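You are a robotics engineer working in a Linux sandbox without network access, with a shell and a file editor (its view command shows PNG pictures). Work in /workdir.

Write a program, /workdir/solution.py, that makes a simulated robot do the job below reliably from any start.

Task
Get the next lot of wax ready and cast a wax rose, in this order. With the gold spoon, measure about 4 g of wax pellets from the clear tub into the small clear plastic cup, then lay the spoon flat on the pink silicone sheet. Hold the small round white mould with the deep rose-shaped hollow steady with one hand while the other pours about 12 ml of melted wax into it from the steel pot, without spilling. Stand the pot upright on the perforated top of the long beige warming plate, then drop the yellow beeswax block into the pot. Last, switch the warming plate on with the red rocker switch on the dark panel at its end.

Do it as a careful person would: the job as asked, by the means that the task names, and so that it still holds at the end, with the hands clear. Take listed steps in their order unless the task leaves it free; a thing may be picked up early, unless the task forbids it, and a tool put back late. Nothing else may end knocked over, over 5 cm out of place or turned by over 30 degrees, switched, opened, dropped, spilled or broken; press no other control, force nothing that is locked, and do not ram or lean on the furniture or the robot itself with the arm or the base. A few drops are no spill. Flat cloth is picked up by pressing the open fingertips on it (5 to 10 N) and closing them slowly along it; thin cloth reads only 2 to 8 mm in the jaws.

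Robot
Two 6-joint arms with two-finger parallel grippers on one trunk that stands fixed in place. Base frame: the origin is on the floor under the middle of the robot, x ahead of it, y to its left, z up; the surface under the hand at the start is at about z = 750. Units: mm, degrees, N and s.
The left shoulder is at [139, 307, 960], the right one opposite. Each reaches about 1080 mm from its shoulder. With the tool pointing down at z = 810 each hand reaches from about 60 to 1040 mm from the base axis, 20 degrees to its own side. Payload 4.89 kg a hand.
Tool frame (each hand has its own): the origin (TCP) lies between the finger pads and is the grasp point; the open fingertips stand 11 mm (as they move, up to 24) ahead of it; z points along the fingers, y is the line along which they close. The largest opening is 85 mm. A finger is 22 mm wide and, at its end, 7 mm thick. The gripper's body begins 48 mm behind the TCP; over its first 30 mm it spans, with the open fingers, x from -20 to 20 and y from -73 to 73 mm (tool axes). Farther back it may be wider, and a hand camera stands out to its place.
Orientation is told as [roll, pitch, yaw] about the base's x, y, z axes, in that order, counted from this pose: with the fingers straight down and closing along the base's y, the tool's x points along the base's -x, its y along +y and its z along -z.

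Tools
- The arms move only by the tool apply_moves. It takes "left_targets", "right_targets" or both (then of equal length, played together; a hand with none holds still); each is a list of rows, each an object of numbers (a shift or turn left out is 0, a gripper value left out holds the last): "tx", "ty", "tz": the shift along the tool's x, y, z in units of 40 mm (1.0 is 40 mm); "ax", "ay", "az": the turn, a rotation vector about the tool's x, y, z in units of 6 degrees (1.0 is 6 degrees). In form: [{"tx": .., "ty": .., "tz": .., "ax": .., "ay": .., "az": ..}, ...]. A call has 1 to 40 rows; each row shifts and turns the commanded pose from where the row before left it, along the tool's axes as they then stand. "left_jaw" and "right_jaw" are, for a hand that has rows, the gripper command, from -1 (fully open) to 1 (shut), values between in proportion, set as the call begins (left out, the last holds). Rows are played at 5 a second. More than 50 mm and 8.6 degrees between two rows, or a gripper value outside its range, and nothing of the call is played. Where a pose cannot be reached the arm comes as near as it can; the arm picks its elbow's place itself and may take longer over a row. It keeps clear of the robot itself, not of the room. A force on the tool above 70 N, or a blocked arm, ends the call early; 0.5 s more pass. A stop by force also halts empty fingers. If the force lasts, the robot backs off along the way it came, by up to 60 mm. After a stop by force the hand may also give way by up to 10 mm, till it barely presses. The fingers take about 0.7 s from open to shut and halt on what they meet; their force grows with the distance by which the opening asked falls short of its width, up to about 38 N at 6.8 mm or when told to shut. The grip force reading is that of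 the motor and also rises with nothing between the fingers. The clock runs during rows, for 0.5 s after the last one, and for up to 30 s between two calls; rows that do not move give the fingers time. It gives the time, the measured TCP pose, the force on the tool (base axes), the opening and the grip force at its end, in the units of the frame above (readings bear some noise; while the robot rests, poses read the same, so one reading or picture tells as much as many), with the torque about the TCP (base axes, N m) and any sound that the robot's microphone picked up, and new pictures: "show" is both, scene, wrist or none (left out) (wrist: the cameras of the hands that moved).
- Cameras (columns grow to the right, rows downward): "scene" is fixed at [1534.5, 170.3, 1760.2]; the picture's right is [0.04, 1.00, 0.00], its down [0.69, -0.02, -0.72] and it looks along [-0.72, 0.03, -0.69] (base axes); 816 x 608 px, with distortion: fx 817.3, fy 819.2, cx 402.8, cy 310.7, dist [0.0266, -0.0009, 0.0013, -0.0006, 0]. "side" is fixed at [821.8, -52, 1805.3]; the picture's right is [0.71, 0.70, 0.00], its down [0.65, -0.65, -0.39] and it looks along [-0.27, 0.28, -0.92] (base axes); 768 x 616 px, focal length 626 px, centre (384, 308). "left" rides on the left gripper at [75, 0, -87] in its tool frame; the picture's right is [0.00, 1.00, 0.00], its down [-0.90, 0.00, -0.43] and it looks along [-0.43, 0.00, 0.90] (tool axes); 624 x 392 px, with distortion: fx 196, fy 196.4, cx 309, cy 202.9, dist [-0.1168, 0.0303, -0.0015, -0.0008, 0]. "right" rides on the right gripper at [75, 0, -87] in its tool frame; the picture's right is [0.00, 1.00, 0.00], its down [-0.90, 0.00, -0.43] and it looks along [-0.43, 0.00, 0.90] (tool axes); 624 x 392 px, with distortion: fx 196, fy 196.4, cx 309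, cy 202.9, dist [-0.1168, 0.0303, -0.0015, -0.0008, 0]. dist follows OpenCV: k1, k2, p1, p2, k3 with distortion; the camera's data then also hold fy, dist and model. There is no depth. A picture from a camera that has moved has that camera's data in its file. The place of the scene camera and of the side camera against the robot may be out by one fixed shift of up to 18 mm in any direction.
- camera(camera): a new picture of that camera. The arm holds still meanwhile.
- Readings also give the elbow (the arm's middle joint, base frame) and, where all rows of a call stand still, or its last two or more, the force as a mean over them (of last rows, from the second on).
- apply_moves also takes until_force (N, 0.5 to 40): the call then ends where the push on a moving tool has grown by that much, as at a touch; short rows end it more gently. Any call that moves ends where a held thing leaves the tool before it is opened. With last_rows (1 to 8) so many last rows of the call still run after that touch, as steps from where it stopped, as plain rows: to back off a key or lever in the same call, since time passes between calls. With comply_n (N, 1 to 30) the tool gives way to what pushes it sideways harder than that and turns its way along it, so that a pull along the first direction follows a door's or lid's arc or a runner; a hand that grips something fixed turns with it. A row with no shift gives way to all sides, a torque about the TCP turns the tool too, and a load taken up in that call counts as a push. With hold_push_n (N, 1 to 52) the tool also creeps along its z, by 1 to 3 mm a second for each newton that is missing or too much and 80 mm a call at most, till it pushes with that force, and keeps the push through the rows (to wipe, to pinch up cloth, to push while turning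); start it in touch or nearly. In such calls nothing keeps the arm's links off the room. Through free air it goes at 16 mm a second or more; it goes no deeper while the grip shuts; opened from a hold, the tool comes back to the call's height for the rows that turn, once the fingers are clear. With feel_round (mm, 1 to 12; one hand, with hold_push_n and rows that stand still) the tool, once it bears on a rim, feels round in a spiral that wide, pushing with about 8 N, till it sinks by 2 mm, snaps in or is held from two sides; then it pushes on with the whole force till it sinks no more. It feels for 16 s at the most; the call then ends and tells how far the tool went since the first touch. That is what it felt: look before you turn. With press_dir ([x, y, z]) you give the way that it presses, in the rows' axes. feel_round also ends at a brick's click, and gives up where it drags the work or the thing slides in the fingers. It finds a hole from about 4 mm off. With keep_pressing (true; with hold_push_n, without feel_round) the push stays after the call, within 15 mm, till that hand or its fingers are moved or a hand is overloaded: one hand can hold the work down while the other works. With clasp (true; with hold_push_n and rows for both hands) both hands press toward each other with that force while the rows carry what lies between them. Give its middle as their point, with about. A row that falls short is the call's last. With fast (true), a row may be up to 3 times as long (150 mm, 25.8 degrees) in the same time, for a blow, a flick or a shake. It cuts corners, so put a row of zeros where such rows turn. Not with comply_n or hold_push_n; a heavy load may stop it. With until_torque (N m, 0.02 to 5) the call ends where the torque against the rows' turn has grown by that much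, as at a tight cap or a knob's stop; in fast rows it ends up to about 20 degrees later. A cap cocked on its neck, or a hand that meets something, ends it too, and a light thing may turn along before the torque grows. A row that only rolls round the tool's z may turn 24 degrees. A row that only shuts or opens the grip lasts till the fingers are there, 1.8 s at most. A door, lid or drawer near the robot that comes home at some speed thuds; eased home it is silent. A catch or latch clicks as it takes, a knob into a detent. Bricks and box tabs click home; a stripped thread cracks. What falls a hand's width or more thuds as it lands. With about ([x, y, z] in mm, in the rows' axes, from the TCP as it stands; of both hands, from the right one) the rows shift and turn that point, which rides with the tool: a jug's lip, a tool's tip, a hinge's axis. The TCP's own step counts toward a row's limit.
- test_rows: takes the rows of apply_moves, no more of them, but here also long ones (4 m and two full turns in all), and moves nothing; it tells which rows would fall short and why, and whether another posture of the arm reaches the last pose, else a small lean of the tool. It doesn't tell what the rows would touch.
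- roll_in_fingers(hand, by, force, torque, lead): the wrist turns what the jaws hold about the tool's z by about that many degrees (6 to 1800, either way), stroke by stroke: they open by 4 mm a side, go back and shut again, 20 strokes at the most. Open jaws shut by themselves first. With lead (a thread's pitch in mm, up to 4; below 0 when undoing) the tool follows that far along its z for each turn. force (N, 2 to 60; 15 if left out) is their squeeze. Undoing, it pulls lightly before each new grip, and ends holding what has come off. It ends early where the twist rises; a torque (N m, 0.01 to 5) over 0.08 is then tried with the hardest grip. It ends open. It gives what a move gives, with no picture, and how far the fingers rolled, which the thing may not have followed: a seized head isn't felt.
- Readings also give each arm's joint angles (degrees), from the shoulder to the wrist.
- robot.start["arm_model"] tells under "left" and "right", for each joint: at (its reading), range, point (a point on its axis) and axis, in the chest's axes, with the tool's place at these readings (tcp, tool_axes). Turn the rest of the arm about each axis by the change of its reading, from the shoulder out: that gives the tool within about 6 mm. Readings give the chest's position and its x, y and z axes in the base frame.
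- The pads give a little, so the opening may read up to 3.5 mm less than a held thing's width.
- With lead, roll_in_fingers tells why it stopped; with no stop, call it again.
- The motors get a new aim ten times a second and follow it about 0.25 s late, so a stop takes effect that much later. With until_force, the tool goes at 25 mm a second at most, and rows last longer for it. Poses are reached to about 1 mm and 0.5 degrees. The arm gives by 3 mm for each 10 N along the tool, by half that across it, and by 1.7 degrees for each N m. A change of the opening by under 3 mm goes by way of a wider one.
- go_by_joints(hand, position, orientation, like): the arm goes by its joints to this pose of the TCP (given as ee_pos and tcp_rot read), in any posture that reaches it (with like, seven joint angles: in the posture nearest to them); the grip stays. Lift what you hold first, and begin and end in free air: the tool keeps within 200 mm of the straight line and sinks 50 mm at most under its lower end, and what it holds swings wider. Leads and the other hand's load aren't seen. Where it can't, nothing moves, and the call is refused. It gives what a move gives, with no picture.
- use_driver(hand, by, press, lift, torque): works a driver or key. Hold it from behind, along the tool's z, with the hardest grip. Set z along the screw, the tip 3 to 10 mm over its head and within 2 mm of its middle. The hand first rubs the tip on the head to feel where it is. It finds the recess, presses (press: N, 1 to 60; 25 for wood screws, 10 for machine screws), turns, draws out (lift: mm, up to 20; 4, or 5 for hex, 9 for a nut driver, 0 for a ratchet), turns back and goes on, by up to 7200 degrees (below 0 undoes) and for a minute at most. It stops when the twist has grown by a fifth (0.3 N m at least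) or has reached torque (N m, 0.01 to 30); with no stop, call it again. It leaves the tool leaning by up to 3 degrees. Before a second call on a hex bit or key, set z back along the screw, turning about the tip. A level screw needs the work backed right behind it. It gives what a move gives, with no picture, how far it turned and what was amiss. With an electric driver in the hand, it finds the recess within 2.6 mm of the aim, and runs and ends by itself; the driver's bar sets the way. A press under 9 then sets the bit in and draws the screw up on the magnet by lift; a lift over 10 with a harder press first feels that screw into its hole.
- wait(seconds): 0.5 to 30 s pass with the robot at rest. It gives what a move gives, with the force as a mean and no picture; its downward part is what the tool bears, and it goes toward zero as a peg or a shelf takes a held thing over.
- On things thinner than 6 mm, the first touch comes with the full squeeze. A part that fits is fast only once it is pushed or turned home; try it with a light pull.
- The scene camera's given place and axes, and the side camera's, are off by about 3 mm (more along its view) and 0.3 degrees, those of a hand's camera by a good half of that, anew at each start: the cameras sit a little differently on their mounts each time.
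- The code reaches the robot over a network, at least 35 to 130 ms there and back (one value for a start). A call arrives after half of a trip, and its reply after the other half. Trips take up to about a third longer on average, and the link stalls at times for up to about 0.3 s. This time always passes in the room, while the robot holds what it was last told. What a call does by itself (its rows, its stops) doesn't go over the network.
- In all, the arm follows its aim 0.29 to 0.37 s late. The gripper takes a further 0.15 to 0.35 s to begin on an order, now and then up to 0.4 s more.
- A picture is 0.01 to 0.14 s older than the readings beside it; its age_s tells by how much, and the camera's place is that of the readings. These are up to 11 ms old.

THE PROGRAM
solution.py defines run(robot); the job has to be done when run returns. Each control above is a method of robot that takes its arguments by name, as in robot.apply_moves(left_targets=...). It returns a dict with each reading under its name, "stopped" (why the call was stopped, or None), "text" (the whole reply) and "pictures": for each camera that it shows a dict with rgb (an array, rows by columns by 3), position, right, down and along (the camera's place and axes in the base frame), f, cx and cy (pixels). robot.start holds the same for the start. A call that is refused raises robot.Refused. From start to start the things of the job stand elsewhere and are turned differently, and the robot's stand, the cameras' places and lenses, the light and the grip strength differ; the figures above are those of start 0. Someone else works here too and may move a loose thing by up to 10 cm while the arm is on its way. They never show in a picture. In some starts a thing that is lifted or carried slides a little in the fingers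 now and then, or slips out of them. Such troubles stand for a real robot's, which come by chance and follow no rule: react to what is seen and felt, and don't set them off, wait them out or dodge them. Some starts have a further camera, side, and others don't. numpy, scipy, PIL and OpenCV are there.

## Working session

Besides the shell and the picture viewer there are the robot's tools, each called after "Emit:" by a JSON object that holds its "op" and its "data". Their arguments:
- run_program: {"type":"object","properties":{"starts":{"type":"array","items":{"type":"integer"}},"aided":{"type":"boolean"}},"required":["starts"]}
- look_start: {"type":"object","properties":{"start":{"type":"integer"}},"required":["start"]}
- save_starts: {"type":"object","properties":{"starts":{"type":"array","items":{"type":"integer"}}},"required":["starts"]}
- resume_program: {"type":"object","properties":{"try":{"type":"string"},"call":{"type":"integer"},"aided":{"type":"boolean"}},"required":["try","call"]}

Start 0 reads:
time_s: 0.0
left_ee_pos: [501.5, 562.6, 1104.7]
left_tcp_rot: [0.0, 0.0, 0.0]
left_wrist_force: [0.0, 0.3, 0.6]
left_moment: [0.04, -0.04, -0.03]
left_gripper_width: 85.2
left_grip_force: 0.1
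left_joint angles: [-34.7, -6.2, 0.0, 101.5, 95.2, 90.0, -34.7]
left_elbow: [26.7, 390.1, 1381.1]
right_ee_pos: [474.3, 8.4, 1106.5]
right_tcp_rot: [0.0, -0.1, 0.0]
right_wrist_force: [-0.1, 0.0, 0.8]
right_moment: [-0.01, -0.02, 0.0]
right_gripper_width: 85.1
right_grip_force: 0.1
right_joint angles: [33.0, 12.1, 0.0, 81.9, 94.0, 90.0, 32.9]
right_elbow: [130.5, -364.4, 1376.8]
chest position: [-0.1, 0.1, 960.0]
chest axes: [[1.0, -0.0002, 0.0], [0.0002, 1.0, 0.0], [0.0, 0.0, 1.0]]
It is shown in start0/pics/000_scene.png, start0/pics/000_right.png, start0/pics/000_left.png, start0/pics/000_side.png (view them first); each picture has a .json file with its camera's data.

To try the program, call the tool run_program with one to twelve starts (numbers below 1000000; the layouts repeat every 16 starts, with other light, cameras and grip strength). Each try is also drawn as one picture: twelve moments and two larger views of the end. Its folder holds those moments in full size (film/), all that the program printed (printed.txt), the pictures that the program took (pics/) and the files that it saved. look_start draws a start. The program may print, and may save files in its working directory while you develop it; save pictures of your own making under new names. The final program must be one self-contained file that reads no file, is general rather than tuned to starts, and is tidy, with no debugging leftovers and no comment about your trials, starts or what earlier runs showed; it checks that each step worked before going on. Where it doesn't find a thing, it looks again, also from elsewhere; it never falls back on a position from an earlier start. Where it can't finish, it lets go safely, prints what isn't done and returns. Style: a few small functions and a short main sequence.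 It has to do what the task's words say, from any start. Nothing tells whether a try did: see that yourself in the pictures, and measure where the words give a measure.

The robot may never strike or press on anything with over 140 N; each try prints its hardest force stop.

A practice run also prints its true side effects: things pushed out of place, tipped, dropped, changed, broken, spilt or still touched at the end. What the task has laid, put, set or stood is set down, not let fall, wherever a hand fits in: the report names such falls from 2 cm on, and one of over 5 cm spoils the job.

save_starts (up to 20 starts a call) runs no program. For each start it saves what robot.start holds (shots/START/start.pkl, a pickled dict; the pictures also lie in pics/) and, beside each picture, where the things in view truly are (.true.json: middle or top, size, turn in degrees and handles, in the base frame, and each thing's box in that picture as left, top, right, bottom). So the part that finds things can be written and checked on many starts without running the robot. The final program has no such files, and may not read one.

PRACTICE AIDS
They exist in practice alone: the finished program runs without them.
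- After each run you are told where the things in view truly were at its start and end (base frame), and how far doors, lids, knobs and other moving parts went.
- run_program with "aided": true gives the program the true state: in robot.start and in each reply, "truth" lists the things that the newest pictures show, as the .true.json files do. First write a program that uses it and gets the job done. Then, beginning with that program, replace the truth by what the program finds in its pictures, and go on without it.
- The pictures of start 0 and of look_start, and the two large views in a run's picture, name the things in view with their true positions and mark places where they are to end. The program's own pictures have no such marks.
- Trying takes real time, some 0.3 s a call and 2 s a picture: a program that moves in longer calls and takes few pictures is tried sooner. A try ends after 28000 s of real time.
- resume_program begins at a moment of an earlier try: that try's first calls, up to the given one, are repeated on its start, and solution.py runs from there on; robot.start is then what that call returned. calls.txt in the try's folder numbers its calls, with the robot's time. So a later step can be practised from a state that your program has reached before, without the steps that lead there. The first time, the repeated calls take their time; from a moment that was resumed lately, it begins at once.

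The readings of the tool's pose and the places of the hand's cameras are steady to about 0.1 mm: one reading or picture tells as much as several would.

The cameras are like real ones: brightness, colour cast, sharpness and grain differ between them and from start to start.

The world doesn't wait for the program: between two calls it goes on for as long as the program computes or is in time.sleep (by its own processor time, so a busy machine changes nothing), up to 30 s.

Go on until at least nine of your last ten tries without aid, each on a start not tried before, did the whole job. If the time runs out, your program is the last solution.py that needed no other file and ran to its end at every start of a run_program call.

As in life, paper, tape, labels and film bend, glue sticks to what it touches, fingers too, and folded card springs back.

```bash
cd /workdir; ls -laR . | head -50; nproc; free -g; python3 -V; cat start0/pics/*.json
```

```text
.:
total 16
drwxr-xr-x  4 agent agent 4096 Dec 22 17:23 .
drwxr-xr-x 22 root  root  4096 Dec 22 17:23 ..
drwxr-xr-x  2 agent agent 4096 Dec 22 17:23 pics
drwxr-xr-x  3 agent agent 4096 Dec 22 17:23 start0

./pics:
total 8
drwxr-xr-x 2 agent agent 4096 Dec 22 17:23 .
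drwxr-xr-x 4 agent agent 4096 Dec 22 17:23 ..

./start0:
total 12
drwxr-xr-x 3 agent agent 4096 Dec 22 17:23 .
drwxr-xr-x 4 agent agent 4096 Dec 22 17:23 ..
drwxr-xr-x 2 agent agent 4096 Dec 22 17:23 pics

./start0/pics:
total 1912
drwxr-xr-x 2 agent agent   4096 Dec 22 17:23 .
drwxr-xr-x 3 agent agent   4096 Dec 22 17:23 ..
-rw-r--r-- 1 agent agent    275 Jan  1  1970 000_left.json
-rw-r--r-- 1 agent agent 317341 Jan  1  1970 000_left.png
-rw-r--r-- 1 agent agent    272 Jan  1  1970 000_right.json
-rw-r--r-- 1 agent agent 309229 Jan  1  1970 000_right.png
-rw-r--r-- 1 agent agent    275 Jan  1  1970 000_scene.json
-rw-r--r-- 1 agent agent 620973 Jan  1  1970 000_scene.png
-rw-r--r-- 1 agent agent    194 Jan  1  1970 000_side.json
-rw-r--r-- 1 agent agent 678646 Jan  1  1970 000_side.png
2
               total        used        free      shared  buff/cache   available
Mem:               3           0           3           0           0           3
Swap:              0           0           0
Python 3.13.15
{"position": [425.7, 563.4, 1192.4], "right": [0.0015, 1.0, -0.0013], "down": [0.9021, -0.0007, 0.4315], "along": [0.4315, -0.0018, -0.9021], "f": 196.0, "cx": 309.0, "cy": 202.9, "fy": 196.4, "dist": [-0.1168, 0.0303, -0.0015, -0.0008, 0], "model": "radial", "age_s": 0.035}{"position": [399.1, 7.7, 1194.1], "right": [0.0007, 1.0, -0.0006], "down": [0.9017, -0.0004, 0.4325], "along": [0.4326, -0.0009, -0.9017], "f": 196.0, "cx": 309.0, "cy": 202.9, "fy": 196.4, "dist": [-0.1168, 0.0303, -0.0015, -0.0008, 0], "model": "radial", "age_s": 0.05}{"position": [1534.5, 170.3, 1760.2], "right": [0.0359, 0.9994, 0.0], "down": [0.6932, -0.0249, -0.7203], "along": [-0.7199, 0.0258, -0.6936], "f": 817.3, "cx": 402.8, "cy": 310.7, "fy": 819.2, "dist": [0.0266, -0.0009, 0.0013, -0.0006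, 0], "model": "radial", "age_s": 0.095}{"position": [821.8, -52.0, 1805.3], "right": [0.7092, 0.705, 0.0], "down": [0.6496, -0.6534, -0.3887], "along": [-0.2741, 0.2757, -0.9213], "f": 626.1, "cx": 384.0, "cy": 308.0, "age_s": 0.093}
```

View /workdir/start0/pics/000_scene.png

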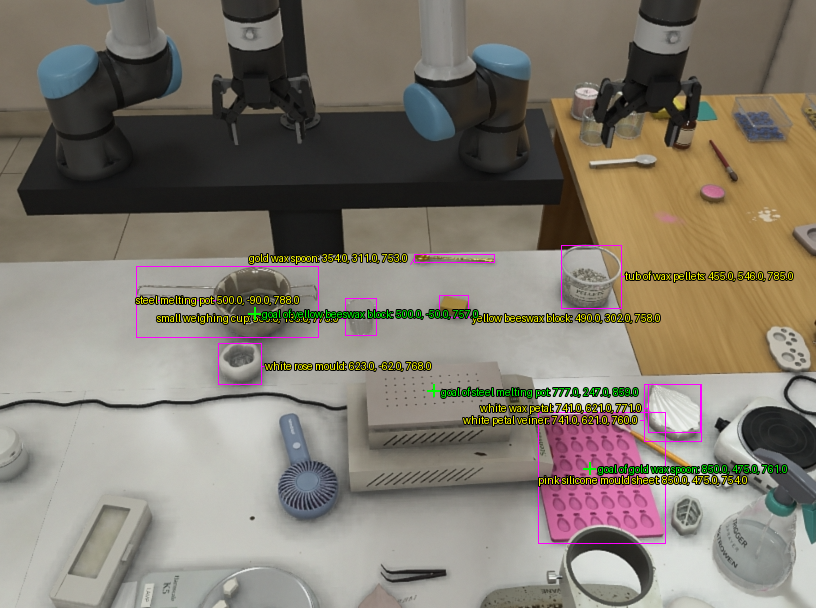

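View /workdir/start0/pics/000_side.png

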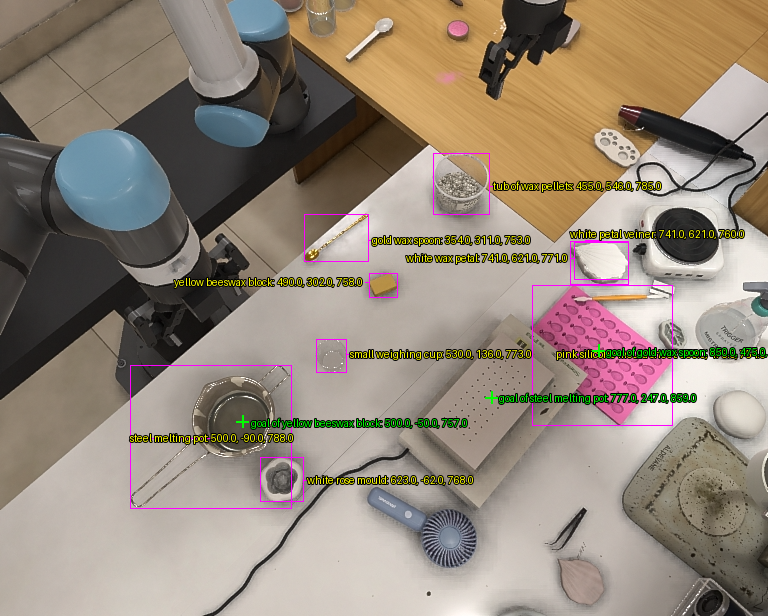

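View /workdir/start0/pics/000_left.png

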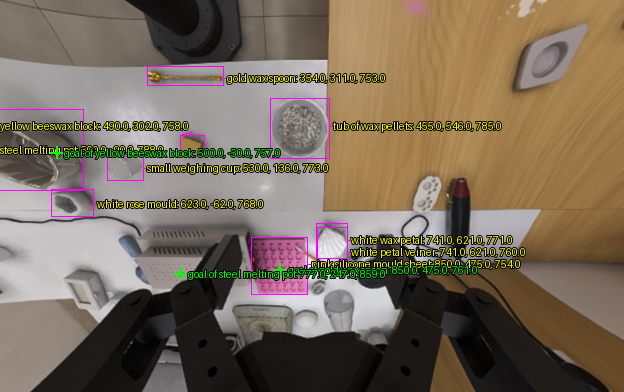

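View /workdir/start0/pics/000_right.png

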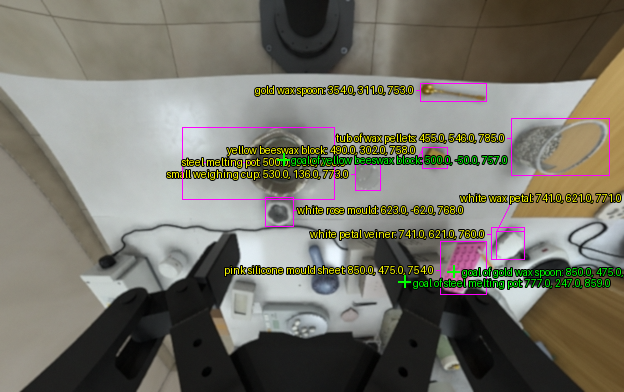

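Emit:
{"op": "save_starts", "data": {"starts": [0,1,2,3,4,5,6,7,8,9,10,11,12,13,14,15]}}

```text
shots/0: start.pkl, pics/000_scene.true.json, pics/000_right.true.json, pics/000_left.true.json, pics/000_side.true.json
shots/1: start.pkl, pics/000_scene.true.json, pics/000_right.true.json, pics/000_left.true.json, pics/000_side.true.json
shots/2: start.pkl, pics/000_scene.true.json, pics/000_right.true.json, pics/000_left.true.json, pics/000_side.true.json
shots/3: start.pkl, pics/000_scene.true.json, pics/000_right.true.json, pics/000_left.true.json, pics/000_side.true.json
shots/4: start.pkl, pics/000_scene.true.json, pics/000_right.true.json, pics/000_left.true.json, pics/000_side.true.json
shots/5: start.pkl, pics/000_scene.true.json, pics/000_right.true.json, pics/000_left.true.json, pics/000_side.true.json
shots/6: start.pkl, pics/000_scene.true.json, pics/000_right.true.json, pics/000_left.true.json, pics/000_side.true.json
shots/7: start.pkl, pics/000_scene.true.json, pics/000_right.true.json, pics/000_left.true.json, pics/000_side.true.json
shots/8: start.pkl, pics/000_scene.true.json, pics/000_right.true.json, pics/000_left.true.json, pics/000_side.true.json
shots/9: start.pkl, pics/000_scene.true.json, pics/000_right.true.json, pics/000_left.true.json, pics/000_side.true.json
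shots/10: start.pkl, pics/000_scene.true.json, pics/000_right.true.json, pics/000_left.true.json, pics/000_side.true.json
shots/11: start.pkl, pics/000_scene.true.json, pics/000_right.true.json, pics/000_left.true.json, pics/000_side.true.json
shots/12: start.pkl, pics/000_scene.true.json, pics/000_right.true.json, pics/000_left.true.json, pics/000_side.true.json
shots/13: start.pkl, pics/000_scene.true.json, pics/000_right.true.json, pics/000_left.true.json, pics/000_side.true.json
shots/14: start.pkl, pics/000_scene.true.json, pics/000_right.true.json, pics/000_left.true.json, pics/000_side.true.json
shots/15: start.pkl, pics/000_scene.true.json, pics/000_right.true.json, pics/000_left.true.json, pics/000_side.true.json
```

```bash
cd /workdir; ls -R shots/0; cat shots/0/pics/000_scene.true.json; python3 -c "
import pickle
s=pickle.load(open('shots/0/start.pkl','rb'))
for k,v in s.items():
    if k=='pictures':
        for c,p in v.items(): print(c,{a:(b if a!='rgb' else b.shape) for a,b in p.items()})
    else: print(k,repr(v))
"; pip list 2>/dev/null
```

```text
shots/0:
pics
start.pkl

shots/0/pics:
000_left.json
000_left.png
000_left.true.json
000_right.json
000_right.png
000_right.true.json
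000_scene.json
000_scene.png
000_scene.true.json
000_side.json
000_side.png
000_side.true.json
{"time_s": 0.0, "things": [{"name": "gold wax spoon", "centre": [354.0, 311.0, 753.0], "size": [150.0, 21.0, 10.0], "yaw": 86.0, "tilt": 2, "foot_top_z": [745.0, 761.0], "box": [414, 254, 494, 262]}, {"name": "tub of wax pellets", "centre": [455.0, 546.0, 785.0], "size": [100.0, 98.0, 70.0], "yaw": 37.0, "tilt": 0, "foot_top_z": [750.0, 820.0], "box": [561, 245, 621, 308]}, {"name": "small weighing cup", "centre": [530.0, 136.0, 773.0], "size": [52.0, 52.0, 45.0], "yaw": -88.0, "tilt": 0, "foot_top_z": [750.0, 795.0], "box": [345, 298, 376, 335]}, {"name": "pink silicone mould sheet", "centre": [850.0, 475.0, 754.0], "size": [158.0, 216.0, 8.0], "yaw": -89.0, "tilt": 0, "foot_top_z": [750.0, 758.0], "box": [538, 412, 665, 543]}, {"name": "steel melting pot", "centre": [500.0, -90.0, 788.0], "size": [307.0, 148.0, 76.0], "yaw": -90.0, "tilt": 0, "foot_top_z": [750.0, 826.0], "handles": [[500.0, -190.0, 819.0]], "box": [136, 266, 318, 337]}, {"name": "white rose mould", "centre": [623.0, -62.0, 768.0], "size": [66.0, 66.0, 36.0], "yaw": 1.0, "tilt": 0, "foot_top_z": [750.0, 786.0], "box": [218, 343, 261, 384]}, {"name": "warming plate top", "top": [777.0, 247.0, 859.0], "size": [180.0, 96.0], "yaw": -90.0}, {"name": "yellow beeswax block", "centre": [490.0, 302.0, 758.0], "size": [45.0, 30.0, 16.0], "yaw": 68.0, "tilt": 0, "foot_top_z": [750.0, 766.0], "box": [439, 295, 468, 317]}, {"name": "white wax petal", "centre": [741.0, 621.0, 771.0], "size": [77.0, 100.0, 2.0], "yaw": -73.0, "tilt": 1, "foot_top_z": [769.0, 772.0], "box": [648, 384, 700, 432]}, {"name": "white petal veiner", "centre": [741.0, 621.0, 760.0], "size": [82.0, 106.0, 19.0], "yaw": -73.0, "tilt": 0, "foot_top_z":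 [750.0, 769.0], "box": [644, 384, 701, 441]}]}stopped None
text 'time_s: 0.0\nleft_ee_pos: [501.5, 562.6, 1104.7]\nleft_tcp_rot: [0.0, 0.0, 0.0]\nleft_wrist_force: [0.0, 0.3, 0.6]\nleft_moment: [0.04, -0.04, -0.03]\nleft_gripper_width: 85.2\nleft_grip_force: 0.1\nleft_joint angles: [-34.7, -6.2, 0.0, 101.5, 95.2, 90.0, -34.7]\nleft_elbow: [26.7, 390.1, 1381.1]\nright_ee_pos: [474.3, 8.4, 1106.5]\nright_tcp_rot: [0.0, -0.1, 0.0]\nright_wrist_force: [-0.1, 0.0, 0.8]\nright_moment: [-0.01, -0.02, 0.0]\nright_gripper_width: 85.1\nright_grip_force: 0.1\nright_joint angles: [33.0, 12.1, 0.0, 81.9, 94.0, 90.0, 32.9]\nright_elbow: [130.5, -364.4, 1376.8]\nchest position: [-0.1, 0.1, 960.0]\nchest axes: [[1.0, -0.0002, 0.0], [0.0002, 1.0, 0.0], [0.0, 0.0, 1.0]]'
time_s 0.0
left_ee_pos [501.5, 562.6, 1104.7]
left_tcp_rot [0.0, 0.0, 0.0]
left_wrist_force [0.0, 0.3, 0.6]
left_moment [0.04, -0.04, -0.03]
left_gripper_width 85.2
left_grip_force 0.1
left_joint angles [-34.7, -6.2, 0.0, 101.5, 95.2, 90.0, -34.7]
left_elbow [26.7, 390.1, 1381.1]
right_ee_pos [474.3, 8.4, 1106.5]
right_tcp_rot [0.0, -0.1, 0.0]
right_wrist_force [-0.1, 0.0, 0.8]
right_moment [-0.01, -0.02, 0.0]
right_gripper_width 85.1
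right_grip_force 0.1
right_joint angles [33.0, 12.1, 0.0, 81.9, 94.0, 90.0, 32.9]
right_elbow [130.5, -364.4, 1376.8]
chest position [-0.1, 0.1, 960.0]
chest axes [[1.0, -0.0002, 0.0], [0.0002, 1.0, 0.0], [0.0, 0.0, 1.0]]
scene {'position': array([1534.5,  170.3, 1760.2]), 'right': array([0.0359, 0.9994, 0.    ]), 'down': array([ 0.6932, -0.0249, -0.7203]), 'along': array([-0.7199,  0.0258, -0.6936]), 'f': 817.3, 'cx': 402.8, 'cy': 310.7, 'fy': 819.2, 'dist': array([ 0.0266, -0.0009,  0.0013, -0.0006,  0.    ]), 'model': 'radial', 'age_s': 0.095, 'rgb': (608, 816, 3)}
right {'position': array([ 399.1,    7.7, 1194.1]), 'right': array([ 7.e-04,  1.e+00, -6.e-04]), 'down': array([ 9.017e-01, -4.000e-04,  4.325e-01]), 'along': array([ 4.326e-01, -9.000e-04, -9.017e-01]), 'f': 196.0, 'cx': 309.0, 'cy': 202.9, 'fy': 196.4, 'dist': array([-0.1168,  0.0303, -0.0015, -0.0008,  0.    ]), 'model': 'radial', 'age_s': 0.05, 'rgb': (392, 624, 3)}
left {'position': array([ 425.7,  563.4, 1192.4]), 'right': array([ 0.0015,  1.    , -0.0013]), 'down': array([ 9.021e-01, -7.000e-04,  4.315e-01]), 'along': array([ 0.4315, -0.0018, -0.9021]), 'f': 196.0, 'cx': 309.0, 'cy': 202.9, 'fy': 196.4, 'dist': array([-0.1168,  0.0303, -0.0015, -0.0008,  0.    ]), 'model': 'radial', 'age_s': 0.035, 'rgb': (392, 624, 3)}
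side {'position': array([ 821.8,  -52. , 1805.3]), 'right': array([0.7092, 0.705 , 0.    ]), 'down': array([ 0.6496, -0.6534, -0.3887]), 'along': array([-0.2741,  0.2757, -0.9213]), 'f': 626.1, 'cx': 384.0, 'cy': 308.0, 'age_s': 0.093, 'rgb': (616, 768, 3)}
arm_model {'left': {'at': [-34.69, -6.24, 0.0, 101.47, 95.23, 90.0, -34.7], 'range': [[-170.0, 170.0], [-95.0, 112.0], [0.0, 0.0], [2.0, 164.0], [-66.0, 273.0], [-170.0, 170.0], [-175.0, 175.0]], 'point': [[60.0, 420.0, 0.0], [138.5, 306.5, 0.0], [138.5, 306.5, 0.0], [26.0, 387.9, 422.5], [347.0, 610.1, 386.8], [419.2, 505.7, 386.8], [501.5, 562.6, 286.8]], 'axis': [[0.0, 0.0, -1.0], [-0.5691, 0.8222, 0.0], [0.0, 0.0, 0.0], [-0.5691, 0.8222, 0.0], [0.5691, -0.8222, 0.0], [0.8222, 0.5691, 0.0], [-0.0001, 0.0, 1.0]], 'slides': [False, False, False, False, False, False, False], 'tcp': [501.5, 562.6, 144.7], 'tool_axes': [[-1.0, 0.0002, -0.0001], [0.0002, 1.0, 0.0], [0.0001, 0.0, -1.0]]}, 'right': {'at': [32.96, 12.13, 0.0, 81.85, 94.04, 90.03, 32.94], 'range': [[-170.0, 170.0], [-95.0, 112.0], [0.0, 0.0], [2.0, 164.0], [-66.0, 273.0], [-170.0, 170.0], [-175.0, 175.0]], 'point': [[60.0, -420.0, 0.0], [-15.1, -304.2, 0.0], [-15.1, -304.2, 0.0], [131.1, -365.6, 415.5], [459.2, -152.8, 388.3], [390.1, -46.2, 388.3], [474.2, 8.2, 288.4]], 'axis': [[0.0, 0.0, 1.0], [-0.544, 0.8391, 0.0], [0.0, 0.0, 0.0], [-0.544, 0.8391, 0.0], [0.544, -0.8391, 0.0], [-0.8391, -0.544, -0.0011], [0.0012, 0.0002, -1.0]], 'slides': [False, False, False, False, False, False, False], 'tcp': [474.3, 8.2, 146.4], 'tool_axes': [[-1.0, -0.0003, -0.0012], [-0.0003, 1.0, 0.0002], [0.0012, 0.0002, -1.0]]}}
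```

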